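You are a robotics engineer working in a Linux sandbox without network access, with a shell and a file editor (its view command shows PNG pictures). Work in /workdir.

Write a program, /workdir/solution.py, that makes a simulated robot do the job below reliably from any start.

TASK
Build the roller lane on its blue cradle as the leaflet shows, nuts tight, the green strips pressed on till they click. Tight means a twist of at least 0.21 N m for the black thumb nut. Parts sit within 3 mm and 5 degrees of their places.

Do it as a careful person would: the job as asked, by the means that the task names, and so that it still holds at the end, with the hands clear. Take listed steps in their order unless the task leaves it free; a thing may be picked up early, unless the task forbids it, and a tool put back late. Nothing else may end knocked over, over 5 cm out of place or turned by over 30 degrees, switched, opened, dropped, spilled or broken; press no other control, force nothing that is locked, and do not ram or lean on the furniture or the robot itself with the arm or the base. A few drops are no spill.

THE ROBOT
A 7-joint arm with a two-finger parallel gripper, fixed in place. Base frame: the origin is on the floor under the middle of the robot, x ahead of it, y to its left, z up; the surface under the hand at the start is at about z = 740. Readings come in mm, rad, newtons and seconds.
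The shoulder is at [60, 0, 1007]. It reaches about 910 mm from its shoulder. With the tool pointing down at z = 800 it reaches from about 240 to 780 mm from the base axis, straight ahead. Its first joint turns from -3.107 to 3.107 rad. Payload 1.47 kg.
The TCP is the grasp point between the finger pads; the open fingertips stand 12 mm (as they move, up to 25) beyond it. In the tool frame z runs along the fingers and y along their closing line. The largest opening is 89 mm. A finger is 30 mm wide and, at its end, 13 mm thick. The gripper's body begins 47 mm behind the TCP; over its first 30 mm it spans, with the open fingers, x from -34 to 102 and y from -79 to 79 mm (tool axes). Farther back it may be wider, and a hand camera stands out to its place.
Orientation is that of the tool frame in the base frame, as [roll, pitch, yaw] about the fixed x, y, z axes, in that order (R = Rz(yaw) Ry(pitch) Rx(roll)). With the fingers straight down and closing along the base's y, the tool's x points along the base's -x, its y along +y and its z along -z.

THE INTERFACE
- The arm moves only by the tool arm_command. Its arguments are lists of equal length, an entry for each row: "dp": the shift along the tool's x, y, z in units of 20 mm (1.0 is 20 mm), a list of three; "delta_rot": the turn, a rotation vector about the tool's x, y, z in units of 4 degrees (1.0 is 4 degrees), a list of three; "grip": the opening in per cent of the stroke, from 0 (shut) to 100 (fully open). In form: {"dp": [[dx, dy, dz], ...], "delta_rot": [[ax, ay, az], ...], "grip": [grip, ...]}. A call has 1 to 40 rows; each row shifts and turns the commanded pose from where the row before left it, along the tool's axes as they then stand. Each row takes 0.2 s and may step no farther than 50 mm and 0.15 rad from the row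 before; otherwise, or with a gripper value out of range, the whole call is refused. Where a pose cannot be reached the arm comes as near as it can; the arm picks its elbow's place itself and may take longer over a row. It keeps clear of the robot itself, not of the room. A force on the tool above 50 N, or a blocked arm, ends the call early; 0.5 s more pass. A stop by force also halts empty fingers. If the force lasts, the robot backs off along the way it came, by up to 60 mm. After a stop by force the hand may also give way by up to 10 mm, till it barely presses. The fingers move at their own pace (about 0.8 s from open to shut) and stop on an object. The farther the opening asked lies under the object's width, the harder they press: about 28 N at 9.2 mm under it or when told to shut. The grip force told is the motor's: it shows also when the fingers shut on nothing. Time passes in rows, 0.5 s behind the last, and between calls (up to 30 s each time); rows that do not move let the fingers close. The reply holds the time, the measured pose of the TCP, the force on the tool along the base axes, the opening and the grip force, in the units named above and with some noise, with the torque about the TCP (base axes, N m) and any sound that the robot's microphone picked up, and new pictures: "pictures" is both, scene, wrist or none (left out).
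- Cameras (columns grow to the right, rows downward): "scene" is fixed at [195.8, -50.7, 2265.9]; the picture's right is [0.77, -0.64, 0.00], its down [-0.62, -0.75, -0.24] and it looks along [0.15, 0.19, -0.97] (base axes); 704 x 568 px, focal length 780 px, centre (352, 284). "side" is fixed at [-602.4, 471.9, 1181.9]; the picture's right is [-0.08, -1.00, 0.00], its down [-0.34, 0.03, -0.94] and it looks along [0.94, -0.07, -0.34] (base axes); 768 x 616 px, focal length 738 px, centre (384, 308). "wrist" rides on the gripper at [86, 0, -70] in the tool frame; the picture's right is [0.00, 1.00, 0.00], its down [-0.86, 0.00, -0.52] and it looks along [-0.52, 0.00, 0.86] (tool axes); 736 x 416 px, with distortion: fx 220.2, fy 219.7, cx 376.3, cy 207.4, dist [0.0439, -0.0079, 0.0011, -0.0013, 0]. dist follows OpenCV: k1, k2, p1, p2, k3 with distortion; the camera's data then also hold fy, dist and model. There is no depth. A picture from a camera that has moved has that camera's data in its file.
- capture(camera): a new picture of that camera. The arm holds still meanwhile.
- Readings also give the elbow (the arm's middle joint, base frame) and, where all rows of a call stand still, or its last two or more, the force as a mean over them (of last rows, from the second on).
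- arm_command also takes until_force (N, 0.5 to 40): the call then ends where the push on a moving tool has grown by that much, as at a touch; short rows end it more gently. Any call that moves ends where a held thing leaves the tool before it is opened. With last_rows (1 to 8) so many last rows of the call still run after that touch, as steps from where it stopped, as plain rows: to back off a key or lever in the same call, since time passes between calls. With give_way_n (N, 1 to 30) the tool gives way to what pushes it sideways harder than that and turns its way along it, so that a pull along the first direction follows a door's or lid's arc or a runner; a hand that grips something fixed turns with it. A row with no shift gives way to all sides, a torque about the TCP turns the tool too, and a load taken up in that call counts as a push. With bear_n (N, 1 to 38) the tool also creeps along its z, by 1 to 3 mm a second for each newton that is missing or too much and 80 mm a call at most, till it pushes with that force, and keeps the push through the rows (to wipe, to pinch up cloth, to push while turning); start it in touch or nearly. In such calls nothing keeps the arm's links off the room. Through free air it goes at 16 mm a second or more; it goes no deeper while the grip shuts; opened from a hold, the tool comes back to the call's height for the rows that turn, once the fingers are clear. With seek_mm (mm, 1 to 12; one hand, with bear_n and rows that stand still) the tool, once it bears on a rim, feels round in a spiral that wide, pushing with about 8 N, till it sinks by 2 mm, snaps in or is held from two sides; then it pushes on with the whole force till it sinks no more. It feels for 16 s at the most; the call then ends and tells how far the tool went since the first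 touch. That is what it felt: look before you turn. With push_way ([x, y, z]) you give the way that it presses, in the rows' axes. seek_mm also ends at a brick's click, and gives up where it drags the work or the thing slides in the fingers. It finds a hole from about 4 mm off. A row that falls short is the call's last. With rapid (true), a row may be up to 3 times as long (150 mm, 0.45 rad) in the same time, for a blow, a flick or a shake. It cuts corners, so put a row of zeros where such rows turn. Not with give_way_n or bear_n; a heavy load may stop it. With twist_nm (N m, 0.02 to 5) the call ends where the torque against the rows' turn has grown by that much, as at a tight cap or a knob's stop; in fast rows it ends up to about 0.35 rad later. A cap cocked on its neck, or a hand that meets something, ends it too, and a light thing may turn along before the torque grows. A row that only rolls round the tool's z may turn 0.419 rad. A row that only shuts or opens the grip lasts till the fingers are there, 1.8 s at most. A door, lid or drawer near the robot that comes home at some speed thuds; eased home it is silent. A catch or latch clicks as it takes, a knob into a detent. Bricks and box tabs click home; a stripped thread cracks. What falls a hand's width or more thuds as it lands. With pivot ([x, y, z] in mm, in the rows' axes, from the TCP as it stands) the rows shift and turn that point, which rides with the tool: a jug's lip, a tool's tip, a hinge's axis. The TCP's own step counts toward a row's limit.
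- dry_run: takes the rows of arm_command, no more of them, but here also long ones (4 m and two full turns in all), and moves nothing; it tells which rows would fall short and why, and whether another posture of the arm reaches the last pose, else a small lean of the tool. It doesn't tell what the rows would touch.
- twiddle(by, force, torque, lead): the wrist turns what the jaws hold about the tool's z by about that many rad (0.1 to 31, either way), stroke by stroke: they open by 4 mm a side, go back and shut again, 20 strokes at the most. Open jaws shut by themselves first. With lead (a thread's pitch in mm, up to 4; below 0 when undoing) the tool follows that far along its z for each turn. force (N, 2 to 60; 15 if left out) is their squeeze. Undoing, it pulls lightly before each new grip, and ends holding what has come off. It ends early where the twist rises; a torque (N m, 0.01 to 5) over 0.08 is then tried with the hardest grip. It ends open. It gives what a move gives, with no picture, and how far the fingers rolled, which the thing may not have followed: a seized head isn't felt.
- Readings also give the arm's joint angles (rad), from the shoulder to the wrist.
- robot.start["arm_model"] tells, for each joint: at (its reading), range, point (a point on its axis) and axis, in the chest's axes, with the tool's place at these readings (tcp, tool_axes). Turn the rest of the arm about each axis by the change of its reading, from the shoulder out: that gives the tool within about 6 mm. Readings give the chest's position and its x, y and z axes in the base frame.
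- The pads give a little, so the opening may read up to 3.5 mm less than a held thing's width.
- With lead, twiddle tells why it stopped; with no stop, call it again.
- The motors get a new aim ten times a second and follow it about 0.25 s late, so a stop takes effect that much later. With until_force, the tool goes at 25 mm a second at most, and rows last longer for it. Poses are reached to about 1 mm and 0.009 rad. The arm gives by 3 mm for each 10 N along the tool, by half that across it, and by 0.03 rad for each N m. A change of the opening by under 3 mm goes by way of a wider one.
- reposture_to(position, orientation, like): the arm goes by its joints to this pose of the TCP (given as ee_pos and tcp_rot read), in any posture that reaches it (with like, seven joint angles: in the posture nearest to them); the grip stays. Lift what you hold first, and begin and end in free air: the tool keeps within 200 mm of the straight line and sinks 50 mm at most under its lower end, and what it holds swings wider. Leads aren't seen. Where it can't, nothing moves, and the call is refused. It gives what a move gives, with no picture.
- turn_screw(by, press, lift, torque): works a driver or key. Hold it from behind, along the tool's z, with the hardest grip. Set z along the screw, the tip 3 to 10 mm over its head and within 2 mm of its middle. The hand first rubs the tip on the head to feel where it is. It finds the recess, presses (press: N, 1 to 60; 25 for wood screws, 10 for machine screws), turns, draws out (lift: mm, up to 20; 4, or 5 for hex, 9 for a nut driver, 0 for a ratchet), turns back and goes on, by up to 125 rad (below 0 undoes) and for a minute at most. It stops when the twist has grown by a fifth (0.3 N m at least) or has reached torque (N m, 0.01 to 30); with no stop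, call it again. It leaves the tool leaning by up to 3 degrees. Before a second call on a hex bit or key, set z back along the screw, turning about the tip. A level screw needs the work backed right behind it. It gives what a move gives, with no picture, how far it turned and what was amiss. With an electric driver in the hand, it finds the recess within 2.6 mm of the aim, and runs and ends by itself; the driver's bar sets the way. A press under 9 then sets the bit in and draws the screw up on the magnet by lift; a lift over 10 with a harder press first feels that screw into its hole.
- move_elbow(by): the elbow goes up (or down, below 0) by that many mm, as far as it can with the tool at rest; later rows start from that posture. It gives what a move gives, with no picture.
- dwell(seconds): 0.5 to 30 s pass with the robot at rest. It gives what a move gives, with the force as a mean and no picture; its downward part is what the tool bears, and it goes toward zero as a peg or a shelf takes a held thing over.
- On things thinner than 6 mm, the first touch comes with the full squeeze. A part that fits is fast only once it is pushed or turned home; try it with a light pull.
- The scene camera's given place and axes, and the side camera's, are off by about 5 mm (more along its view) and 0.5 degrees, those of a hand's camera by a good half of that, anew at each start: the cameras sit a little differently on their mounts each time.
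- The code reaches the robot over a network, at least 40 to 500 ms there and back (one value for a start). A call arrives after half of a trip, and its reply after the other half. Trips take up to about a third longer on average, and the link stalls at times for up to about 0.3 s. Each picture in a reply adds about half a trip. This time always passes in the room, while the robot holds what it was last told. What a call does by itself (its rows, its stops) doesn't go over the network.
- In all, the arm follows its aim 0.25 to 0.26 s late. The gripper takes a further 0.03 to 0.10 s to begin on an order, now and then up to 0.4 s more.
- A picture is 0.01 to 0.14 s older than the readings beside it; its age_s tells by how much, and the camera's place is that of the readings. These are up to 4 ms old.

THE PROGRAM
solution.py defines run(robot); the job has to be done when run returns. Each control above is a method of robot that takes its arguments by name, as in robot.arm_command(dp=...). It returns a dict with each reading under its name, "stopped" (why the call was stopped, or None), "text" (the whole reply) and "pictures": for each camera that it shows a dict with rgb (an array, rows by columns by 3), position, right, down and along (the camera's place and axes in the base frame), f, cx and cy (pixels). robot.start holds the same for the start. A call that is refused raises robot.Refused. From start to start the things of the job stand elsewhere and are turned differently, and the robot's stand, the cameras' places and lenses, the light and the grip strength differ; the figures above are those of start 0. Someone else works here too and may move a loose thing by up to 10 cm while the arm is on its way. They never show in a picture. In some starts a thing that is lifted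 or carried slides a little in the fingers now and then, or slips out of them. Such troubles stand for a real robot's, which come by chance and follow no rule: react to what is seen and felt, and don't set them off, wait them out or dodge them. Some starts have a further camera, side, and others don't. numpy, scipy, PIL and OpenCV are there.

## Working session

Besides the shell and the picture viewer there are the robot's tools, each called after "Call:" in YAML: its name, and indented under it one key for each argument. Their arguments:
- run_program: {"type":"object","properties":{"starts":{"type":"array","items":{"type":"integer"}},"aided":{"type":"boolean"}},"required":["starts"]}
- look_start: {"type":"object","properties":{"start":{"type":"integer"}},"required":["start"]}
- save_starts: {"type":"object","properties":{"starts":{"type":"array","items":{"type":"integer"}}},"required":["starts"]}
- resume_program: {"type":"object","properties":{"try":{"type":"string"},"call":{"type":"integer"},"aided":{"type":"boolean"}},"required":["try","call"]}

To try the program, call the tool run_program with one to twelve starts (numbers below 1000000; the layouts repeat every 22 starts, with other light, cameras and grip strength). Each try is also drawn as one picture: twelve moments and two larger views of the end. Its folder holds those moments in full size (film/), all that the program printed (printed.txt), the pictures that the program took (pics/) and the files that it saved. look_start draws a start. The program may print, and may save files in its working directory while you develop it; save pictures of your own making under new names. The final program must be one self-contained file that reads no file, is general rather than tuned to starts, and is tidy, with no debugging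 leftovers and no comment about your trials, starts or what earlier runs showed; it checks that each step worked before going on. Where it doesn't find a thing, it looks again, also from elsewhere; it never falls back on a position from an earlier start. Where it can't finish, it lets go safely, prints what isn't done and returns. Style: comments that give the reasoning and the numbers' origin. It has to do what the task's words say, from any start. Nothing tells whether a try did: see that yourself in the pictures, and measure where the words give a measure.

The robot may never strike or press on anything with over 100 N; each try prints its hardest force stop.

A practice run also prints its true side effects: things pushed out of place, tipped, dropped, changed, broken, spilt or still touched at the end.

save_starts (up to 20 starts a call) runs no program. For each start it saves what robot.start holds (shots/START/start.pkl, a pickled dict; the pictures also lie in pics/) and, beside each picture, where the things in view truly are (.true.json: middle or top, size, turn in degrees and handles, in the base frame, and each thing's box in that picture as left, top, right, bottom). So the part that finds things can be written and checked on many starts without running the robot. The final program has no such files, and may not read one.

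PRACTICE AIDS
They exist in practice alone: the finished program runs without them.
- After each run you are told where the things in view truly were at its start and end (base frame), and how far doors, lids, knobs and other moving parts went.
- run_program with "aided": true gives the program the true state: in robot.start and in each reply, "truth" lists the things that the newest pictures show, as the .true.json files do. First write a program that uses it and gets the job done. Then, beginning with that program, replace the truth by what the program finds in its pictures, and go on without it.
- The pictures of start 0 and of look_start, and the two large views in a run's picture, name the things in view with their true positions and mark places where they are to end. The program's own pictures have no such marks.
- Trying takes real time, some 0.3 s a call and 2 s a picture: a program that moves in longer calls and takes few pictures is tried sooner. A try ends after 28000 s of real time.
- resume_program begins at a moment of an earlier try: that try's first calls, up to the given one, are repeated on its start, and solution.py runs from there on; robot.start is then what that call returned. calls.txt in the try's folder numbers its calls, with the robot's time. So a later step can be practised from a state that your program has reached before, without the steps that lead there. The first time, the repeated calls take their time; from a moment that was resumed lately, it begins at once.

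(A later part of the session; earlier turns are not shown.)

```bash
cd /workdir && cat dev/hdr.py src/10_geom.py src/20_parts.py src/40_arm.py
```

```text
import collections
import contextlib
import dataclasses
import functools
import itertools

import cv2
import numpy as np
from numpy.linalg import inv
from scipy.ndimage import gaussian_filter1d
from scipy.spatial import cKDTree
from scipy.spatial.transform import Rotation

# ---------------------------------------------------------------- geometry
# Lengths are in mm, and a pose is a 4 x 4 matrix in the base frame unless said otherwise.

UP = np.array([0.0, 0.0, 1.0])
BENCH = 740.0                       # height of the bench top, from the task


def frame(p=(0, 0, 0), R=None):
    T = np.eye(4)
    T[:3, 3] = p
    if R is not None:
        T[:3, :3] = R
    return T


def spin(axis, degrees):
    """A turn about the x, y or z axis (0, 1, 2)."""
    return frame(R=Rotation.from_rotvec(np.eye(3)[axis] * np.radians(degrees)).as_matrix())


def shift(x=0.0, y=0.0, z=0.0):
    return frame((x, y, z))


def lifted(T, dz):
    return shift(z=dz) @ T


def apply(T, points):
    return np.asarray(points, float) @ T[:3, :3].T + T[:3, 3]


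def unit(v):
    v = np.asarray(v, float)
    return v / np.maximum(np.linalg.norm(v, axis=-1, keepdims=True), 1e-9)


def nudged(T, d):
    """T shifted by d[:3] and turned by d[3:] (rad), both in its own axes."""
    return T @ frame(d[:3], Rotation.from_rotvec(d[3:]).as_matrix())


def heading(v):
    return np.degrees(np.arctan2(v[1], v[0]))


def distance(A, B):
    return np.linalg.norm(A[:3, 3] - B[:3, 3])


def angle_between(A, B):
    return np.degrees(Rotation.from_matrix(A[:3, :3].T @ B[:3, :3]).magnitude())


def ramp(x, lo, hi):
    return np.clip((x - lo) / (hi - lo), 0, 1)


class Shape:
    """A thing made of boxes and cylinders, with points sampled along its edges.

    A box is (x0, x1, y0, y1, z0, z1), a cylinder (axis, centre, radius, from, to) and a hole the
    rim (centre, radius) in a face that looks up.  The first `painted` solids, boxes before
    cylinders, have the thing's colour; only their outline is sought by colour.  A thing of two
    colours has a second coat: the same solids, with the others painted."""

    def __init__(self, colour=None, boxes=(), cylinders=(), holes=(), painted=None, step=4.0, coat=None):
        self.colour, self.step, self.coats = colour, step, [self, coat] if coat else [self]
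        self.boxes = [np.array(b, float).reshape(3, 2) for b in boxes]
        self.cylinders = [(a, np.array(c, float), r, lo, hi) for a, c, r, lo, hi in cylinders]
        count = len(self.boxes) + len(self.cylinders)
        self.painted = np.arange(count + 1) < (count if painted is None else painted)
        self.painted[-1] = True                       # holes carry the index -1
        self.planes, self.corners, rows, flanks = [], [], [], []
        eye = np.eye(3)
        # An edge row holds a point, its tangent, the normals of its two faces and its solid.
        for k, b in enumerate(self.boxes):
            self.planes.append((np.vstack([-eye, eye]), np.r_[-b[:, 0], b[:, 1]]))
            self.corners.append(np.array(list(itertools.product(*b))))
            for a, i, j in itertools.product(range(3), (0, 1), (0, 1)):
                u, v = (a + 1) % 3, (a + 2) % 3
                rest = np.r_[eye[a], eye[u] * (2 * i - 1), eye[v] * (2 * j - 1), k]
                corner = eye[u] * b[u, i] + eye[v] * b[v, j]
                rows += [np.concatenate([corner + eye[a] * s, rest]) for s in self._along(*b[a])]
        for k, (a, c, r, lo, hi) in enumerate(self.cylinders, len(self.boxes)):
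            ring = self._ring(a, 16)
            self.planes.append((np.vstack([ring, -eye[a], eye[a]]), np.r_[ring @ c + 0.98 * r, -lo, hi]))
            self.corners.append(np.vstack([c + r * ring + eye[a] * s for s in (lo, hi)]))
            flanks += [c + r * ring[::2] + eye[a] * s for s in self._along(lo, hi)]
            for n, (s, sign) in itertools.product(self._ring(a, 32 if r > 6 else 12), ((lo, -1), (hi, 1))):
                rows.append(np.r_[c + r * n + eye[a] * s, np.cross(eye[a], n), n, sign * eye[a], k])
        for c, r in holes:
            rows += [np.r_[c + r * n, np.cross(UP, n), -n, UP, -1] for n in self._ring(2, 16)]
        rows = np.array(rows)
        # An edge that lies in or on another solid of the thing is only a seam.
        seam = np.zeros(len(rows), bool)
        for k, (n, d) in enumerate(self.planes):
            seam |= (rows[:, :3] @ n.T <= d + 0.05).all(1) & (rows[:, 12] != k) & (rows[:, 12] >= 0)
        self.edges = rows[~seam]
        self.hull = np.vstack(self.corners)
        self.skin = np.vstack([self.edges[:, :3], self.hull] + flanks)
        self.lo, self.hi = self.hull.min(0), self.hull.max(0)
        self.middle, self.radius = (self.lo + self.hi) / 2, np.linalg.norm(self.hi - self.lo) / 2

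    def _along(self, lo, hi):
        n = int((hi - lo) / self.step + 0.37)
        return lo + (np.arange(n) + 0.5) * (hi - lo) / max(n, 1)

    @staticmethod
    def _ring(axis, n):
        t = (np.arange(n) + 0.5) * 2 * np.pi / n
        return np.roll(np.c_[np.zeros(n), np.cos(t), np.sin(t)], axis, axis=1)

    def gap(self, points, most):
        """About how far the nearest of the points is from the thing (below 0: inside), up to `most`."""
        points = points[((points > self.lo - most) & (points < self.hi + most)).all(1)]
        return min((points @ n.T - d).max(1).min(initial=most) for n, d in self.planes) if len(points) else most

    def hides(self, eye, points, margin=0.0):
        """Which points the thing hides from the eye (all in the thing's frame)."""
        hidden = np.zeros(len(points), bool)
        ray = points - eye
        reach = 1 - 0.3 / np.linalg.norm(ray, axis=1)
        for n, d in self.planes:
            speed = ray @ n.T
            speed[np.abs(speed) < 1e-9] = 1e-9
            t = (d + margin - 0.02 - n @ eye) / speed
            enter = np.where(speed < 0, t, 0.0).max(1)
            leave = np.where(speed > 0, t, 1.0).min(1)
            hidden |= enter < np.minimum(leave, reach)
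        return hidden

    def seen_edges(self, eye):
        """Edge points in sight of the eye: place, tangent, way out, and whether on the painted outline."""
        e = self.edges
        to_eye = eye - e[:, :3]
        a, b = (e[:, 6:9] * to_eye).sum(1) > 0, (e[:, 9:12] * to_eye).sum(1) > 0
        rows = [np.c_[e[:, :6], e[:, 6:9] + e[:, 9:12], (a ^ b) & self.painted[e[:, 12].astype(int)]][a | b]]
        for k, (axis, c, r, lo, hi) in enumerate(self.cylinders, len(self.boxes)):
            t = np.eye(3)[axis]
            w = (eye - c) * (1 - t)
            cos = r / max(np.linalg.norm(w), r)
            for side in (-1, 1):
                n = cos * unit(w) + side * np.sqrt(1 - cos * cos) * np.cross(t, unit(w))
                rows += [np.concatenate([c + r * n + t * s, t, n, [self.painted[k]]]) for s in self._along(lo, hi)]
        e = np.vstack(rows)
        e = e[~self.hides(eye, e[:, :3])]
        return e[:, :3], e[:, 3:6], e[:, 6:9], e[:, 9] > 0


def gap(a, A, b, B, most=20.0):
    """The room between shape a at pose A and shape b at pose B, up to `most`."""
    D = inv(B) @ A
    if np.linalg.norm(apply(D, a.middle) - b.middle) > a.radius + b.radius + most:
        return most
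    return min(b.gap(apply(D, a.skin), most), a.gap(apply(inv(D), b.skin), most))


# ---------------------------------------------------------------- the kit
# All sizes were measured in close pictures of the hand camera.

def mirrored(boxes):
    """The boxes together with their mirror images across y = 0."""
    return list(boxes) + [(x0, x1, -y1, -y0, z0, z1) for x0, x1, y0, y1, z0, z1 in boxes]


# The cradle's frame lies on the bench midway between the four studs, with x toward the pocket.
STUDS = [(-100, -79), (100, 79), (100, -79), (-100, 79)]
CRADLE = Shape("blue",
               boxes=[(-116, -84, -96, 96, 0, 16), (84, 116, -96, 96, 0, 16),
                      (170.7, 186.5, -33.4, 33.4, 7.5, 28.5)]
               + mirrored([(-84, 84, 14, 36, 0, 14), (116, 190, 14, 36, 0, 7.5)]),
               cylinders=[(2, (x, y, 0), 4, 16, 35) for x, y in STUDS], painted=7)

# A rail's frame lies under its flange, midway between the two holes.
SLOTS = np.arange(-140, 141, 40)
TEETH = np.r_[-160, (SLOTS[:, None] + (-3.5, 3.5)).ravel(), 160].reshape(-1, 2)
RAIL = Shape("pale",
             boxes=[(-160, 160, -31, 15, 0, 3), (-160, 160, -31, -28, 0, 18)]
             + [(x0, x1, -31, -28, 18, 34) for x0, x1 in TEETH],
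             holes=[((x, 0, 3), 4.6) for x in (-100, 100)])

ROLLER = [(0, (0, 0, 0), r, -half, half) for r, half in ((11, 43), (4.6, 47), (3, 56))]   # body, hub, axle
WHITE_ROLLER = Shape("pale", cylinders=ROLLER, painted=1, step=3)
RED_ROLLER = Shape("red", cylinders=ROLLER, painted=1, step=3)
NUT_HEAD, NUT_STEM = (2, (0, 0, 0), 15, 30, 44), (2, (0, 0, 0), 9.5, 0, 30)
NUT = Shape("dark", cylinders=[NUT_HEAD, NUT_STEM], painted=1, step=3,
            coat=Shape("brass", cylinders=[NUT_STEM, NUT_HEAD], painted=1, step=3))
STRIP = Shape("green", boxes=[(-160, 160, -5, 5, 0, 22)])
# The stop is a plate of 84 x 14 x 42 on a tongue.  Its rounded edges take 0.7 mm off its outline.
STOP = Shape("yellow", boxes=[(-41.3, 41.3, -6.3, 6.3, 24, 65.3), (-30, 30, -5, 5, 0, 24)])

# Things that are only to be kept clear of.
HOLDER = Shape(boxes=[(-45, 45, -25, 25, -9, 0), (-38, 38, -11, 11, 0, 15)])      # in the stop's frame
TRAY = Shape("tan", boxes=[(-95, 95, -135, 135, 0, 9)]
             + mirrored([(-95, 95, y - 2, y + 2, 9, 26.6) for y in (22, 122)]))
LEAFLET = Shape("pale", boxes=[(-210, 210, 0, 300, -3, 0)], step=8)
LEAFLET_LEAN = spin(0, 62)


# ---------------------------------------------------------------- the arm

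STROKE = 89.0
CAMERA_AT, CAMERA_SLANT = np.array([86.0, 0.0, -70.0]), 31         # in the tool frame, from the task


class Trouble(Exception):
    """A step did not work out.  It can be tried again after a new look."""


def tip_depth(width):
    """How far the fingertips stand beyond the TCP: they swing on 52.6 mm links, deepest at 20 mm."""
    return 25.2 - 52.6 + np.sqrt(52.6 ** 2 - ((width - 20) / 2) ** 2)


@functools.lru_cache(maxsize=None)
def hand(width):
    """The gripper at that opening: fingers, knuckles and links, then its body and the camera."""
    h, t = width / 2, tip_depth(width)
    return Shape(boxes=mirrored([(-15, 15, h, h + 13, t - 42, t), (-16, 16, h, h + 22, t - 52, t - 34),
                                 (-16, 16, 0.7 * h, 0.6 * h + 36, -60, t - 50)])
                 + [(-38, 38, -56, 56, -220, -47), (38, 106, -30, 30, -130, -54)])


@functools.lru_cache(maxsize=None)
def fingers(width):
    """Points on the last 40 mm of the fingers."""
    skin = hand(width).skin
    return skin[skin[:, 2] > tip_depth(width) - 40]


def hand_down(p, facing, lean=0.0):
    """The tool at p with its fingers down and its camera looking toward `facing` (degrees).

    A lean above 0 tips the fingers toward the camera's side, so that the camera looks more steeply down."""
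    return frame(p) @ spin(2, facing) @ spin(1, 180 + lean)


def pose_of(reply):
    return frame(reply["ee_pos"], Rotation.from_euler("xyz", reply["tcp_rot"]).as_matrix())


def wrapped(degrees):
    return (degrees + 180) % 360 - 180


class Kinematics:
    """The arm with its elbow straight above the line from shoulder to wrist (third joint at 0)."""

    def __init__(self, start):
        model, chest = start["arm_model"], np.array(start["chest position"])
        self.at, self.limits = np.array(model["at"]), np.array(model["range"])
        self.points, self.axes = np.array(model["point"]) + chest, unit(model["axis"])
        self.tool = frame(np.array(model["tcp"]) + chest,
                          Rotation.from_matrix(np.array(model["tool_axes"]).T).as_matrix())
        self.shoulder, self.wrist = self.points[0], apply(inv(self.tool), self.points[5])

    def bearing(self, p):
        return heading(p - self.shoulder)

    def roll(self, T):
        """About where the last joint stands at that pose (degrees): 0 when the camera faces the robot."""
        return wrapped(self.bearing(T[:3, 3]) - heading(T[:3, 1]) - 90)

    def forward(self, q):
        T, points, axes = np.eye(4), [], []
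        turns = Rotation.from_rotvec(self.axes * (q - self.at)[:, None]).as_matrix()
        for point, axis, R in zip(self.points, self.axes, turns):
            points.append(apply(T, point))
            axes.append(T[:3, :3] @ axis)
            T = T @ frame(point - R @ point, R)
        return T @ self.tool, np.array(points), np.array(axes)

    def solve(self, T):
        """Joint angles for a tool pose, or None near a joint's limit or full stretch."""
        # The sixth joint circles the tool's axis, and by the arm model gets 648 mm from the shoulder at most.
        x, y, z = apply(inv(T), self.shoulder)
        if np.hypot(np.hypot(x, y) - np.hypot(*self.wrist[:2]), z - self.wrist[2]) > 646:
            return None
        if np.linalg.norm((apply(T, (0, 0, -150)) - self.shoulder)[:2]) < 200:     # too near the robot's own body
            return None
        q = np.array([np.radians(self.bearing(T[:3, 3])), 0.3, 0, 1.8, 0, 1.0, np.radians(self.roll(T))])
        free = [0, 1, 3, 4, 5, 6]
        for _ in range(20):
            now, points, axes = self.forward(q)
            turn = Rotation.from_matrix(T[:3, :3] @ now[:3, :3].T).as_rotvec()
            error = np.r_[T[:3, 3] - now[:3, 3], 300 * turn]                   # a rad counts as 300 mm
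            if np.linalg.norm(error) < 0.5:
                inside = (q > self.limits[:, 0] + 0.08).all() and (q < self.limits[:, 1] - 0.08).all()
                return q if inside else None
            J = np.vstack([np.cross(axes, now[:3, 3] - points).T, 300 * axes.T])[:, free]
            d = np.linalg.solve(J.T @ J + 30 * np.eye(6), J.T @ error)
            q[free] += d / max(1.0, np.abs(d).max() / 0.4)
        return None

    def reaches(self, T, bend=-np.pi):
        """Whether the arm gets there with turning room left in its last joint, and its sixth bent by over `bend`."""
        q = self.solve(T) if abs(self.roll(T)) < 135 else None
        return q is not None and q[5] > bend

    def between(self, A, B, step, turn=7.0, roll=None):
        """Poses on the straight way from A to B, turning the way round that the last joint allows."""
        sweep = wrapped(self.bearing(B[:3, 3]) - self.bearing(A[:3, 3]))
        yaw = sweep - self.roll(B) + (self.roll(A) if roll is None else roll + wrapped(self.roll(A) - roll))
        tilt = Rotation.from_matrix((inv(A) @ spin(2, -yaw) @ B)[:3, :3]).as_rotvec()
        n = int(max(distance(A, B) / step, (abs(yaw) + np.degrees(np.linalg.norm(tilt))) / turn)) + 1
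        return [frame(A[:3, 3] + t * (B[:3, 3] - A[:3, 3]),
                      spin(2, t * yaw)[:3, :3] @ A[:3, :3] @ Rotation.from_rotvec(t * tilt).as_matrix())
                for t in np.arange(1, n + 1) / n]


class Arm:
    """Moves in the base frame.  Rows count from the commanded pose, so that is tracked as `aim`."""

    def __init__(self, robot):
        self.robot, self.kin = robot, Kinematics(robot.start)
        self.note(robot.start)
        self.aim, self.opening = self.pose, self.width

    def note(self, reply):
        self.reply, self.pose, self.width = reply, pose_of(reply), reply["width"]
        self.roll = np.degrees(reply["joint angles"][6])

    def rows(self, poses, **how):
        """Runs through the poses, one a row; tells whether the robot ended the move early."""
        for i in range(0, len(poses), 40):
            part = poses[i:i + 40]
            steps = [inv(A) @ B for A, B in zip([self.aim] + part, part)]
            self.note(self.robot.arm_command(
                dp=[(D[:3, 3] / 20).tolist() for D in steps],
                delta_rot=[(Rotation.from_matrix(D[:3, :3]).as_rotvec(degrees=True) / 4).tolist() for D in steps],
                grip=[100 * min(self.opening / STROKE, 1)] * len(steps), **how))
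            if self.reply["stopped"] or distance(self.pose, part[-1]) > 12:
                # The aim is now where the tool got to.  On a straight way down, its line is known exactly.
                straight = "until_force" in how and angle_between(self.aim, part[-1]) < 0.1
                way = unit(part[-1][:3, 3] - self.aim[:3, 3])
                along = way * (way @ (self.pose[:3, 3] - self.aim[:3, 3]))
                self.aim = frame(along) @ self.aim if straight else self.pose
                return True
            self.aim = part[-1]
        return False

    def move(self, T, step=40.0):
        """A move through free air, of `step` mm in each 0.2 s."""
        if self.rows(self.kin.between(self.aim, T, step, roll=self.roll)):
            self.back_off(f"a move ended early ({self.reply['stopped'] or 'it fell short'})")

    def lower(self, depth):
        """Goes down where nothing should be in the way, ready to stop if something is."""
        end = self.aim[2, 3] - depth
        if depth > 0.5 and self.feel(-depth, 6, 2.5) and self.pose[2, 3] > end + 2.5:
            self.back_off("the hand met something on its way down")

    def back_off(self, why):
        """Straight up is the one way that drags nothing along."""
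        self.rows(self.kin.between(self.aim, lifted(self.aim, 40), 10))
        raise Trouble(why)

    def settle(self, T, step=15.0):
        """Goes to T.  A move lands up to 1 mm off, which the readings show, so it then makes up for that."""
        self.move(T, step)
        for _ in range(3):
            miss = (T[:3, 3] - self.pose[:3, 3]) * (1, 1, 0)
            if np.linalg.norm(miss) < 0.45:
                break
            self.move(frame(0.7 * miss) @ self.aim)

    def feel(self, dz, force, step=1.0):
        """Goes up or down by dz till the push on the tool has grown by `force`; tells whether it has."""
        return self.rows(self.kin.between(self.aim, lifted(self.aim, dz), step), until_force=force)

    def seek(self, reach):
        """Feels round for a hole under the held part, and pushes it in as far as it goes."""
        self.note(self.robot.arm_command(dp=[[0, 0, 0]] * 3, delta_rot=[[0, 0, 0]] * 3, grip=[0] * 3, bear_n=8,
                                         seek_mm=reach, push_way=(-UP @ self.aim[:3, :3]).tolist()))
        self.aim = self.pose

    def wipe(self, way, force):
        """Moves by `way` while bearing down with that force."""
        self.rows([self.aim] * 3 + self.kin.between(self.aim, frame(way) @ self.aim, 7), bear_n=force)
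        self.aim = self.pose

    def jaws(self, opening):
        self.opening = opening
        self.rows([self.aim])

    def repose(self):
        """Takes the plain posture where the tool stands, which also makes the aim exactly known again."""
        like = self.kin.solve(self.aim)
        if like is not None:
            with contextlib.suppress(self.robot.Refused):
                self.note(self.robot.reposture_to(
                    position=self.aim[:3, 3].tolist(), like=like.tolist(),
                    orientation=Rotation.from_matrix(self.aim[:3, :3]).as_euler("xyz").tolist()))
```

```bash
cd /workdir && cat src/50_kinds.py src/60_bench.py; cat dev/hook.py; cat mk.sh res.sh
```

```text
# ---------------------------------------------------------------- how each part is found and handled

@dataclasses.dataclass(eq=False)
class Kind:
    name: str
    shape: Shape
    count: int = 1
    rests: tuple = ()          # poses in which it lies still, each with the height of the plane to seek it on
    span: int = 180            # degrees after which its outline from above repeats
    twin: np.ndarray = None    # a motion that leaves that outline the same, though not the thing
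    least: float = 0.28        # the least product of plan score and outline match that counts as found
    grips: tuple = ()          # (cost, pose of the tool in its frame, its thickness between the pads)
    twists: tuple = ()         # (cost, turn of the tool that the shutting pads take out again, play a side)
    turns: tuple = (0, 180)    # turns about the upright in which it fits its seat
    entry: float = 0.0         # height over its seat at which it first meets the lane
    home: float = 0.0          # stopped higher than this over its seat, it is caught on something
    probes: tuple = ()         # sideways shifts to try when it is caught
    seek: float = 0.0          # how far it may feel round for its hole or stud when it is caught

    def options(self):
        """Every grip with every twist, the cheapest first: cost, number of the grip, twist and opening."""
        return sorted(((cost + extra, i, twist, round(min(width + 2 * play, STROKE)))
                       for i, (cost, _, width) in enumerate(self.grips) for extra, twist, play in self.twists),
                      key=lambda option: option[0])


def grips(width, about, lows, xs, pitches, corner=15.0, extra=0.0):
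    """Grips across y of the part's frame `about`, with the fingertips' lowest corner at the heights `lows`.

    They may be moved along the part by xs and pitched, which reaches farther but holds worse."""
    return [(extra + 0.5 * (low - lows[0]) + abs(x) / 16 + abs(pitch) / 10,
             about @ hand_down((x, 0, low + corner * abs(np.sin(np.radians(pitch)))), yaw, pitch)
             @ shift(z=-tip_depth(width)), width)
            for low, x, pitch, yaw in itertools.product(lows, both_ways(xs), both_ways(pitches), (0, 180))]


def twists(line, rolls, skews, plays):
    """Turns of the tool about the gripped line and about the upright.  The pads turn the part to suit."""
    return [(abs(roll) / 5 + abs(skew) / 5 + k,
             frame(line) @ spin(2, skew) @ spin(0, roll) @ inv(frame(line)), play + 0.26 * abs(skew) + 0.0035 * skew ** 2)
            for roll, skew, (k, play) in itertools.product(both_ways(rolls), both_ways(skews), enumerate(plays))]


def both_ways(values):
    return sorted({sign * v for v in values for sign in (1, -1)}, key=abs)


def around(*radii):
    return [(0, 0)] + [(r * np.cos(t), r * np.sin(t)) for r in radii for t in np.arange(6) * np.pi / 3 + r]


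def rollers(name, shape, count):
    # The fingertips go 7.7 mm past the axis, which leaves them 3 mm over the bench.  The hubs pass
    # between the rails with 1 mm to spare at each end; else one lands on a slot, 11.5 mm too high.
    # One that lies close along the tray is taken by its end, or with the fingertips over the tray's floor.
    return Kind(name, shape, count, rests=[(shift(z=11), 16), (shift(z=37), 37), (shift(z=56), 56)], twin=shift(z=11),
                grips=grips(22, shift(), (-7.7, -5.5), (0, 14, 28), (10, 20, 30, 45))
                + grips(22, shift(), (-9,), (10, 24), (55,))
                + grips(22, shift(), (-7.7, -5.5, -3.5, -2), (0, 14, 28, 38, 47), (0,)),
                twists=twists((0, 0, 0), (0, 6, 12, 18), (0, 13, 26, 39, 50), (6, 3.5, 2)),
                entry=18, home=7, probes=[(x, 0) for x in (0, 1, -1, 2, -2, 3.2, -3.2)])


# How parts lie that have fallen over.  Taken with the tool leaning one way, and set down with it
# leaning the other way, they are upright again.
LYING_NUT = shift(-36.4, 0, 9.4) @ spin(1, 79.6)           # on the rims of its head and its stem
UPTURNED_NUT = shift(z=44) @ spin(1, 180)
LYING_STOP = shift(-45, 0, 7) @ spin(1, 90) @ spin(2, 90)
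LYING_STRIP = shift(0, 11, 5) @ spin(0, 90)
ROUND = range(0, 360, 30)

RAILS = Kind("rail", RAIL, 2, rests=[(np.eye(4), 2)], twin=shift(y=-16) @ spin(2, 180),
             grips=grips(3, shift(y=-29.5), (8,), (0, 40), (0, 10, 20)),
             twists=twists((0, -29.5, 20), (0, 4, 8), (0,), (9, 4)),
             turns=(0,), entry=19, home=8, probes=around(1.2), seek=3.5)
# A nut slides down its stud to 7.4 mm over the rail, where the thread takes it.
NUTS = Kind("thumb nut", NUT, 4, span=360,
            rests=[(np.eye(4), 37), (LYING_NUT, 15), (lifted(LYING_NUT, 16), 31), (UPTURNED_NUT, 7)],
            grips=grips(30, shift(), (32.5,), (0,), (0, 10, 20, 30, 40), 0)
            + grips(30, inv(LYING_NUT), (5, 9), (0, 10), (0, 20), extra=3)
            + grips(19, inv(LYING_NUT) @ shift(-31), (5, 8), (0, 9), (0, 20), extra=4)
            + grips(19, inv(UPTURNED_NUT), (16,), (4,), (45,), extra=3),
            twists=[(k, spin(2, turn), play) for turn in ROUND for k, play in enumerate((8, 3))],
            turns=ROUND, entry=17, home=12, probes=around(1.2), seek=3.5)
WHITES, REDS = rollers("white roller", WHITE_ROLLER, 6), rollers("red roller", RED_ROLLER, 2)
# A strip clicks only within about 3 mm of its place along the rail.
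STRIPS = Kind("guide strip", STRIP, 2, rests=[(np.eye(4), 18), (LYING_STRIP, 8), (shift(z=64), 82)],
              grips=grips(10, shift(), (9,), (0, 30, 60), (0, 10, 20))
              + grips(22, inv(LYING_STRIP), (2,), (0, 45, 88), (0, 10, 20)),
              twists=twists((0, 0, 15), (0, 6), (0,), (8, 4)),
              entry=9, home=13, probes=[(x, 0) for x in (0, 0, 3, -3, 6, -6, 9, -9)])
STOPS = Kind("end stop", STOP, 1, rests=[(shift(z=9), 60), (LYING_STOP, 10)], span=360, least=0.15,
             grips=grips(14, shift(), (48,), (0, 20), (0, 15, 30), 0)
             + grips(84, inv(LYING_STOP), (1.5,), (0,), (0, 40, 50), extra=3),
             twists=twists((0, 0, 56), (0,), (0,), (8, 4)), entry=21, home=12, probes=around(1.2), seek=3.5)
CRADLES, HOLDERS = Kind("cradle", CRADLE), Kind("holder", HOLDER)
TRAYS = Kind("tray", TRAY, rests=[(np.eye(4), 9)], least=0.08)
LEAFLETS = Kind("leaflet", LEAFLET, rests=[(LEAFLET_LEAN, 0)], least=0.18,
                twin=inv(LEAFLET_LEAN) @ shift(y=143) @ spin(2, 180) @ LEAFLET_LEAN)
# Big pale things come first, so that their corners are not taken for rollers.
SOUGHT = [RAILS, LEAFLETS, STRIPS, STOPS, REDS, WHITES, NUTS, TRAYS]

# The leaflet's steps 2 to 7, with each part's seat in the cradle's frame.  The nuts go crosswise.
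STEPS = ([(RAILS, spin(2, side) @ shift(0, 79, 16)) for side in (0, 180)]
         + [(NUTS, shift(x, y, 19)) for x, y in STUDS]
         + [(kind, shift(x, 0, 37) @ spin(2, 90)) for x, kind in zip(SLOTS, [WHITES] * 4 + [REDS, WHITES, WHITES, REDS])]
         + [(STRIPS, shift(0, y, 44)) for y in (49.5, -49.5)]
         + [(STOPS, shift(178.6, 0, 7.5) @ spin(2, 90))])
LANE = Shape(boxes=[(-162, 162, -98, 98, 0, 66), (162, 192, -44, 44, 0, 74)])       # the room that it takes up


# ---------------------------------------------------------------- what lies where

SITE = (-660, 680), (-240, 520)                     # the part of the bench about the cradle that is in reach
LEVEL = (20, 20, 0.3, 0.2, 0.2, 10)                 # doubt about a thing that lies flat on the bench
LOOSE = (20, 20, 10, 8, 8, 10)                      # and about one that may lie on something


@dataclasses.dataclass(eq=False)
class Thing:
    kind: Kind
    pose: np.ndarray
    fitted: bool = False                            # it is built in
    put_by: bool = False                            # it lies where the robot has laid it down
    fast: bool = False                              # it has clicked, or has held against a pull
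    tried: list = dataclasses.field(default_factory=list)       # tool poses from which it could not be taken

    @property
    def middle(self):
        return apply(self.pose, self.kind.shape.middle)


def at_rest(T, rest):
    """The pose `rest` at the place and heading of T."""
    L = T @ inv(rest)
    return shift(*L[:2, 3], BENCH) @ spin(2, heading(L[:3, 0])) @ rest


def bottom(shape, T):
    return apply(T, shape.hull)[:, 2].min()


class Bench:
    """The things that are known, and the questions that can be asked about them."""

    def __init__(self):
        self.things, self.site, self.plan, self.inland = [], None, None, None

    def shapes(self, but=None):
        return [(t.kind.shape, t.pose) for t in self.things if t is not but]

    def loose(self, kind=None):
        return [t for t in self.things if t.kind.grips and not t.fitted and kind in (None, t.kind)]

    def missing(self, kind):
        return kind.count - sum(t.kind is kind for t in self.things)

    def lacking(self):
        """The kinds of part of which not all are known."""
        return [kind for kind in SOUGHT if kind.grips and self.missing(kind)]

    def room(self, shape, T, but=None, most=6.0):
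        """How near the shape at T comes to the bench or to a known thing, up to `most`."""
        return min([bottom(shape, T) - BENCH + 1.5, most] + [gap(shape, T, *other, most) for other in self.shapes(but)])

    def match(self, thing, views):
        return match(thing.kind.shape, thing.pose, views, self.shapes(thing))

    def follow(self, thing, views, reach):
        """The thing as the views show it, if it has at most been pushed about.  One view can tell that."""
        upright = frame(R=thing.pose[:3, :3].T)
        T = fit(thing.kind.shape, thing.pose, views, LEVEL, upright, self.shapes(thing), reach)
        return T, match(thing.kind.shape, T, views, self.shapes(thing))[0]

    def measure(self, thing, views, reach=10.0):
        """The thing's pose as the views show it, and how well they bear that out."""
        shape, others = thing.kind.shape, self.shapes(thing)
        views = sorted(views, key=lambda v: -v.sharpness(thing.middle))[:4]
        # Its height shows only from two sides.  From one, a shaded flank would pass for a smaller, farther thing.
        if sum(Outline(view, shape, thing.pose, others).share > 0.35 for view in views) < 2:
            return self.follow(thing, views, reach)
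        T = fit(shape, thing.pose, views, LOOSE, others=others, reach=reach)
        # Lying flat is by far the likeliest, and a fit that takes it for granted is the more exact.
        for rest, _ in thing.kind.rests:
            level = at_rest(T, rest)
            if distance(level, T) < 2.5 and angle_between(level, T) < 7:
                T = fit(shape, level, views, LEVEL, inv(rest), others, 0)
        return T, match(shape, T, views, others)[0]

    def guesses(self, kind, plan, anywhere):
        """Where more of the kind may be, each with how well that is borne out, the best first."""
        found, reach = [], 40 if kind is LEAFLETS else 10           # no level plane shows the leaflet sharply
        taken = [(t.kind.shape, t.pose) for t in self.things if t.kind.shape.colour == kind.shape.colour]
        for rest, height in kind.rests if anywhere else kind.rests[:1]:
            span = 1 if kind is NUTS and abs(rest[2, 2]) > 0.9 else kind.span          # upright, it is round
            for score, T in plan.candidates(kind.shape, rest, height, span, self.missing(kind) + 2, taken, not anywhere):
                for start in [T] if kind.twin is None else [T, T @ kind.twin]:
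                    if not anywhere or self.on_bench(T):
                        pose, agreement = self.measure(Thing(kind, start), plan.views, reach)
                        found.append((score * agreement, pose))
        known, best = [t.pose for t in self.things if t.kind is kind], []
        for quality, pose in sorted(found, key=lambda f: -f[0]):
            if not plan.overlaps(kind.shape, pose, known):
                known.append(pose)
                best.append((quality, Thing(kind, pose)))
        return best

    def plan_of(self, views, near=None, half=300):
        """The views' plan of the whole site, or of a square about a point."""
        area = SITE if near is None else [(c - half, c + half) for c in apply(inv(self.site), near)[:2]]
        return Plan(views, self.site, *area)

    def discover(self, plan, kinds=SOUGHT, anywhere=False):
        """Seeks what is missing as it is laid out at first; `anywhere` also fallen over and on other things."""
        for kind in filter(self.missing, kinds):
            for quality, thing in self.guesses(kind, plan, anywhere)[:self.missing(kind)]:
                if quality > kind.least:
                    self.things.append(thing)
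                    if kind is STOPS and thing.pose[2, 2] > 0.99 and gap(STOP, thing.pose, LANE, self.things[0].pose) > 0:
                        self.things = [t for t in self.things if t.kind is not HOLDERS] + [Thing(HOLDERS, thing.pose)]

    def recheck(self, views, near=None):
        """Forgets the loose things (about that point) which are in plain view and yet not there."""
        gone = []
        for thing in self.loose():
            if near is None or np.linalg.norm(thing.middle - near) < 110 + thing.kind.shape.radius:
                agreement, share = self.match(thing, views)
                if share > 0.6 and agreement < 0.4:
                    thing.pose, agreement = self.measure(thing, views)
                    gone += [thing] if agreement < 0.4 else []
        self.things = [t for t in self.things if t not in gone]
        return gone

    def chart(self, views):
        """Notes how far each spot of the site is from the bench's edges.  Things on the bench count as bench."""
        self.plan = plan = Plan(views, self.site, *SITE, cell=5.0)
        wood, tan = plan.layer(0, "wood", "tan")
        top = np.uint8(cv2.blur(wood - tan, (5, 5)) > 0.4)
        for shape, T in self.shapes():
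            top |= cv2.dilate(plan.footprint(shape, T), np.ones((5, 5)))
        top = cv2.morphologyEx(top, cv2.MORPH_CLOSE, np.ones((7, 7)))
        self.inland = cv2.distanceTransform(np.pad(top, 1), cv2.DIST_L2, 3)[1:-1, 1:-1] * plan.cell

    def on_bench(self, T, margin=5):
        away = np.linalg.norm(self.plan.xy - apply(inv(self.site), T[:3, 3])[:2], axis=2)
        return self.inland.flat[away.argmin()] > margin

    def ways_out(self, thing):
        """Shifts by which a thing can be drawn into the open, the best first.  Lengthwise it neither rolls nor tips."""
        shape, ways = thing.kind.shape, []
        lengthwise = heading(thing.pose[:3, np.argmax(shape.hi - shape.lo)])

        def room(T):
            return min(gap(shape, T, *other, 25) for other in self.shapes(thing))

        for side, askew in itertools.product((0, 180), (0, -10, 10)):
            for length in range(10, 250, 10):
                way = apply(spin(2, lengthwise + side + askew), (length, 0, 0))
                T = frame(way) @ thing.pose
                if room(lifted(T, 2)) < min(room(lifted(thing.pose, 2)), 0) - 2 or not self.on_bench(T, 45):
                    break
                ways += [(length / 25 + abs(askew) / 5 - room(T), way)] if length >= 30 else []
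        return [way for _, way in sorted(ways, key=lambda w: w[0])]

    def free_spots(self, thing, rest, lane, shoulder, count=30):
        """Poses in which the thing can be put by: well on the bench, clear of all else, near the robot."""
        plan, shape, spots = self.plan, thing.kind.shape, []
        taken = plan.footprint(LANE, lane)
        for other in self.shapes(thing):
            taken |= plan.footprint(*other)
        room = np.minimum(cv2.distanceTransform(1 - taken, cv2.DIST_L2, 3) * plan.cell, self.inland - 25)
        half = plan.cell * int(shape.radius / plan.cell + 8)
        stencil = Plan([], np.eye(4), (-half, half + 1), (-half, half + 1), plan.cell)
        away = np.linalg.norm(plan.xy - apply(inv(self.site), shoulder)[:2], axis=2)
        for yaw in range(0, 180, 30):
            clear = cv2.erode(room, stencil.footprint(shape, spin(2, yaw) @ rest), borderValue=0)
            # Laid square to the bench's front edge, a roller cannot roll toward it.
            cost = np.abs(away - 470) + 8 * np.maximum(35 - clear, 0) + abs(yaw - 90)
            cost[(clear < 15) | (away > 700)] = np.inf
            while np.isfinite(cost.min()):
                xy = plan.xy[np.unravel_index(cost.argmin(), cost.shape)]
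                spots.append((cost.min(), self.site @ shift(*xy) @ spin(2, yaw)))
                cost[np.linalg.norm(plan.xy - xy, axis=2) < 80] = np.inf
        return [T @ spin(2, side) @ rest for _, T in sorted(spots, key=lambda s: s[0])[:count] for side in (0, 180)]


# ======== development hook (not part of the final program)
import pickle, sys, time, traceback
np.set_printoptions(suppress=True, precision=1, linewidth=200)
import builtins
LOG=[]
def _log(*a,**k):
    if not LOG: LOG.append(open('log.txt','w'))
    builtins.print(*a,file=LOG[0],flush=True)
def print(*a,file=None,**k):
    if file is not None: return builtins.print(*a,file=file,**k)
    _log(*a)
    if str(a[0]).startswith(('Part','Not done','The lane')): builtins.print(f'{SPY.t:.0f}',str(a[0])[:100],flush=True)
SKIP=('t','ee_pos','tcp_rot','contact_force','torque','width','gripper_force','joint angles','elbow','chest position','chest axes',"joints allow a turn about the tool's z of",'mean force','truth')
class Spy:
    def __init__(s,robot): s.r=robot; s.start=robot.start; s.Refused=robot.Refused; s.log=open('moves.txt','w'); s.n=0; s.t=0; s.truth=[]; s.pics=0; s.last=robot.start; s.meta=[]
    def __getattr__(s,name):
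        f=getattr(s.r,name)
        def call(**kw):
            s.n+=1
            try: r=f(**kw)
            except s.Refused as e:
                print(f'{s.t:.0f} #{s.n} REFUSED {name} {e}'); raise
            s.t=r.get('t',s.t)
            if name=='capture':
                s.pics+=1; s.truth=r.get('truth',[])
                s.meta.append(dict(n=s.n,p=s.last['ee_pos'],R=pose_of(s.last)[:3,:3],w=s.last['width'],pic={k:v for k,v in r['pictures']['wrist'].items() if k!='rgb'},truth=s.truth))
                pickle.dump(s.meta,open('meta.pkl','wb'))
                print(f'{s.t:.1f} #{s.n} capture {s.pics}',file=s.log,flush=True); return r
            s.last=r
            extra=[l[:110] for l in r['text'].split('\n') if l.split(':')[0] not in SKIP]
            o={k:v for k,v in kw.items() if k not in('dp','delta_rot','grip','position','orientation','like')}
            line=f"{s.t:.1f} #{s.n} {name[:4]} n={len(kw.get('dp',[]))} {o or ''} p={r['ee_pos']} F={r['contact_force']} M={r['torque']} w={r['width']} q3={r['joint angles'][2]:.2f} q7={r['joint angles'][6]:.2f} {extra or ''}"
            print(line,file=s.log,flush=True)
            if (r['stopped'] and not o) or 'heard' in r or name=='twiddle': print('     ',line)
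            return r
        return call
OFF={'cradle':shift(x=37,z=17.5),'rail':shift(y=-8,z=17),'guide strip':shift(z=11),'end stop':spin(2,90)@shift(z=33),'thumb nut':shift(z=22)}
def vs_truth(kind,T):
    X=T@OFF.get(kind.name,np.eye(4)); c=[t for t in SPY.truth if kind.name.split()[-1] in t['name']]
    if not c: return ''
    t=min(c,key=lambda t:np.linalg.norm(t['centre']-X[:3,3])); e=X[:3,:3].T@(X[:3,3]-t['centre'])
    return f" err{e} yaw {(heading(X[:3,0])-t['yaw']+90)%180-90:.1f} tilt {t['tilt']} " if np.linalg.norm(e)<40 else ' no truth'
def rel(T):
    D=inv(B.bench.site)@T; return f"{D[:3,3]} y{heading(D[:3,0]):.1f} p{np.degrees(np.arcsin(np.clip(D[2,0],-1,1))):.1f} r{np.degrees(np.arcsin(np.clip(D[2,1],-1,1))):.1f}"
def say(*a): _log(f'{SPY.t:.0f} #{SPY.n} p{SPY.pics}',*a)
def after(cls,name,f):
    old=getattr(cls,name)
    def new(self,*a,**k):
        t=time.process_time(); r=old(self,*a,**k); f(self,r,time.process_time()-t,*a,**k); return r
    setattr(cls,name,new)
def before(cls,name,f):
    old=getattr(cls,name)
    def new(self,*a,**k): f(self,*a,**k); return old(self,*a,**k)
    setattr(cls,name,new)
def _m(tag):
    def f(self,r,dt,thing,views,*a,**k):
        if thing in self.things: say('  '+tag,len(views),thing.kind.name,rel(r[0]),f'm{r[1]:.2f} moved {distance(thing.pose,r[0]):.1f}',vs_truth(thing.kind,r[0]))
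    return f
after(Bench,'measure',_m('measure')); after(Bench,'follow',_m('follow'))
after(Bench,'match',lambda s,r,dt,t,v: t.kind is CRADLES and say(f'  cradle match {r[0]:.2f} share {r[1]:.2f}'))
after(Arm,'seek',lambda s,r,dt,*a: say('  seek',rel(s.pose@inv(B.grip)),s.reply['stopped'][:50] if s.reply['stopped'] else None))
KINDS={k.name:k for k in SOUGHT+[CRADLES,HOLDERS]}
def dump(s,step):
    say(f'==== STEP {step+1}',STEPS[step][0].name)
    b=s.bench; pickle.dump(dict(things=[(t.kind.name,t.pose,t.fitted,t.put_by,t.fast) for t in b.things],parts=[b.things.index(t) if t else None for t in s.parts],site=b.site,inland=b.inland,mount=s.camera.mount,votes=s.camera.votes,level=s.camera.level,model=SPY.start['arm_model'],step=step,aim=s.arm.aim),open(f'state_{SPY.n+N0}.pkl','wb'))
def restore(s,f):
    d=pickle.load(open(f,'rb')); b=s.bench; b.things=[Thing(KINDS[n],*r) for n,*r in d['things']]; s.parts=[None if i is None else b.things[i] for i in d['parts']]
    b.site,b.inland,s.camera.mount,s.camera.votes,s.camera.level=[d[k] for k in('site','inland','mount','votes','level')]; b.plan=Plan([],b.site,*SITE,cell=5.0); s.cradle=b.things[0]; return d
N0=0
before(Builder,'install',dump)
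after(Bench,'guesses',lambda s,r,dt,k,plan,anywhere: anywhere and say('  guesses',k.name,[(round(q,2),rel(t.pose)) for q,t in r[:3]]))
before(Worker,'unwind',lambda s: max(np.abs(s.arm.reply['joint angles'])[[2,4]])>1.3 and say('UNWIND',s.arm.reply['joint angles']))
def _d(self,r,dt,plan,kinds=None,anywhere=False):
    say('discover',len(plan.views),anywhere,f'{dt:.0f}s missing',{k.name:self.missing(k) for k in SOUGHT if self.missing(k)})
    for t in self.things:
        if not hasattr(t,'told'): t.told=1; print('      ',t.kind.name,rel(t.pose))
after(Bench,'discover',_d)
after(Bench,'recheck',lambda s,r,dt,*a: r and say('GONE',[(t.kind.name,rel(t.pose)) for t in r]))
after(Worker,'survey',lambda s,r,dt: (say('mount',s.camera.mount[:3],np.degrees(s.camera.mount[3:]).round(2).tolist(),s.camera.tint.round(2).tolist()),pickle.dump(dict(mount=s.camera.mount,votes=s.camera.votes,cradle=s.cradle.pose),open('cal.pkl','wb'))))
def _p(s,r,dt,thing,goals,*a):
    if r is None: (dt>2 or sys._getframe(2).f_code.co_name=='approach') and say('  plan',thing.kind.name,'None',f'{dt:.1f}s')
    else:
        D=inv(thing.pose)@r.tool
        if (dt>2 or r.cost>2) and sys._getframe(2).f_code.co_name=='approach': say('  plan',thing.kind.name,D[:3,3],'dir',D[:3,2].round(2).tolist(),r.opening,f'cost {r.cost:.1f}',f'roll {s.kin.roll(r.tool):.0f} {dt:.1f}s')
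after(Worker,'plan',_p)
before(Worker,'pick',lambda s,t,g,*a: say('PICK',t.kind.name,rel(t.pose)))
before(Worker,'drag',lambda s,t: say('DRAG',t.kind.name,rel(t.pose)))
after(Arm,'wipe',lambda s,r,dt,way,f: say('  wipe',way@B.bench.site[:3,:3],rel(s.pose),s.reply['contact_force'],s.reply['stopped']))
before(Worker,'put_down',lambda s,g: say('PUT DOWN',rel(g)))
before(Worker,'search',lambda s,near=None: say('SEARCH',near))
_sl=slide_in_fingers
def slide_in_fingers(shape,T,pads,view):
    r=_sl(shape,T,pads,view); say('  slide',r[:3,3],f'{np.degrees(np.arcsin(r[0,2])):.0f} deg','planned',vs_truth(B.held.kind,T)); return r
def _f(s,r,dt,dz,force,step=1):
    if B.held is not None: say('  feel',r,rel(s.pose@inv(B.grip)),'F',s.reply['contact_force'],'M',s.reply['torque'])
    elif r: say('  feel empty stopped',rel(s.pose))
after(Arm,'feel',_f)
after(Builder,'roll',lambda s,r,dt,*a,**k: r and say('  roll stopped',rel(s.arm.pose),s.arm.reply['torque']))
_init=Builder.__init__
def _i(self,robot):
    global B; B=self; _init(self,robot)
Builder.__init__=_i
_run=run
def run(robot):
    global SPY; SPY=Spy(robot); t=time.time()
    try: _run(SPY)
    except Exception: traceback.print_exc(file=sys.stdout)
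    say('END cpu',round(time.process_time()),'real',round(time.time()-t))
import sys
#!/bin/sh
cat dev/hdr.py src/*.py > final.py
if [ "$1" = final ]; then cp final.py solution.py; else cat final.py dev/hook.py $1 > solution.py; fi
python3 -m pyflakes final.py 2>/dev/null; python3 -c "import solution"
#!/bin/sh
# res.sh TRY CALL NSTEPS [python lines run before going on]
cat > tmp/x.py <<F

class Done(Exception): pass
def run(robot):
    global SPY,B,N0
    SPY=Spy(robot); N0=$2
    b=B=Builder(SPY); d=restore(b,'/workdir/runs/$1/state_$2.pkl'); arm=b.arm; bench=b.bench
    b.kin=arm.kin=Kinematics(dict(robot.start,arm_model=d['model'],**{'chest position':[0,0,1006.9]})) if 'arm_model' not in robot.start else b.kin
    pickle.dump(dict(mount=b.camera.mount,votes=b.camera.votes),open('cal.pkl','wb'))
    arm.repose()
    def stop(s,step):
        if step>=d['step']+$3: raise Done
    before(Builder,'install',stop)
    try:
        ${4:-pass}
        b.build()
    except Done: builtins.print('done')
    except Exception: traceback.print_exc(file=sys.stdout)
F
./mk.sh tmp/x.py
```

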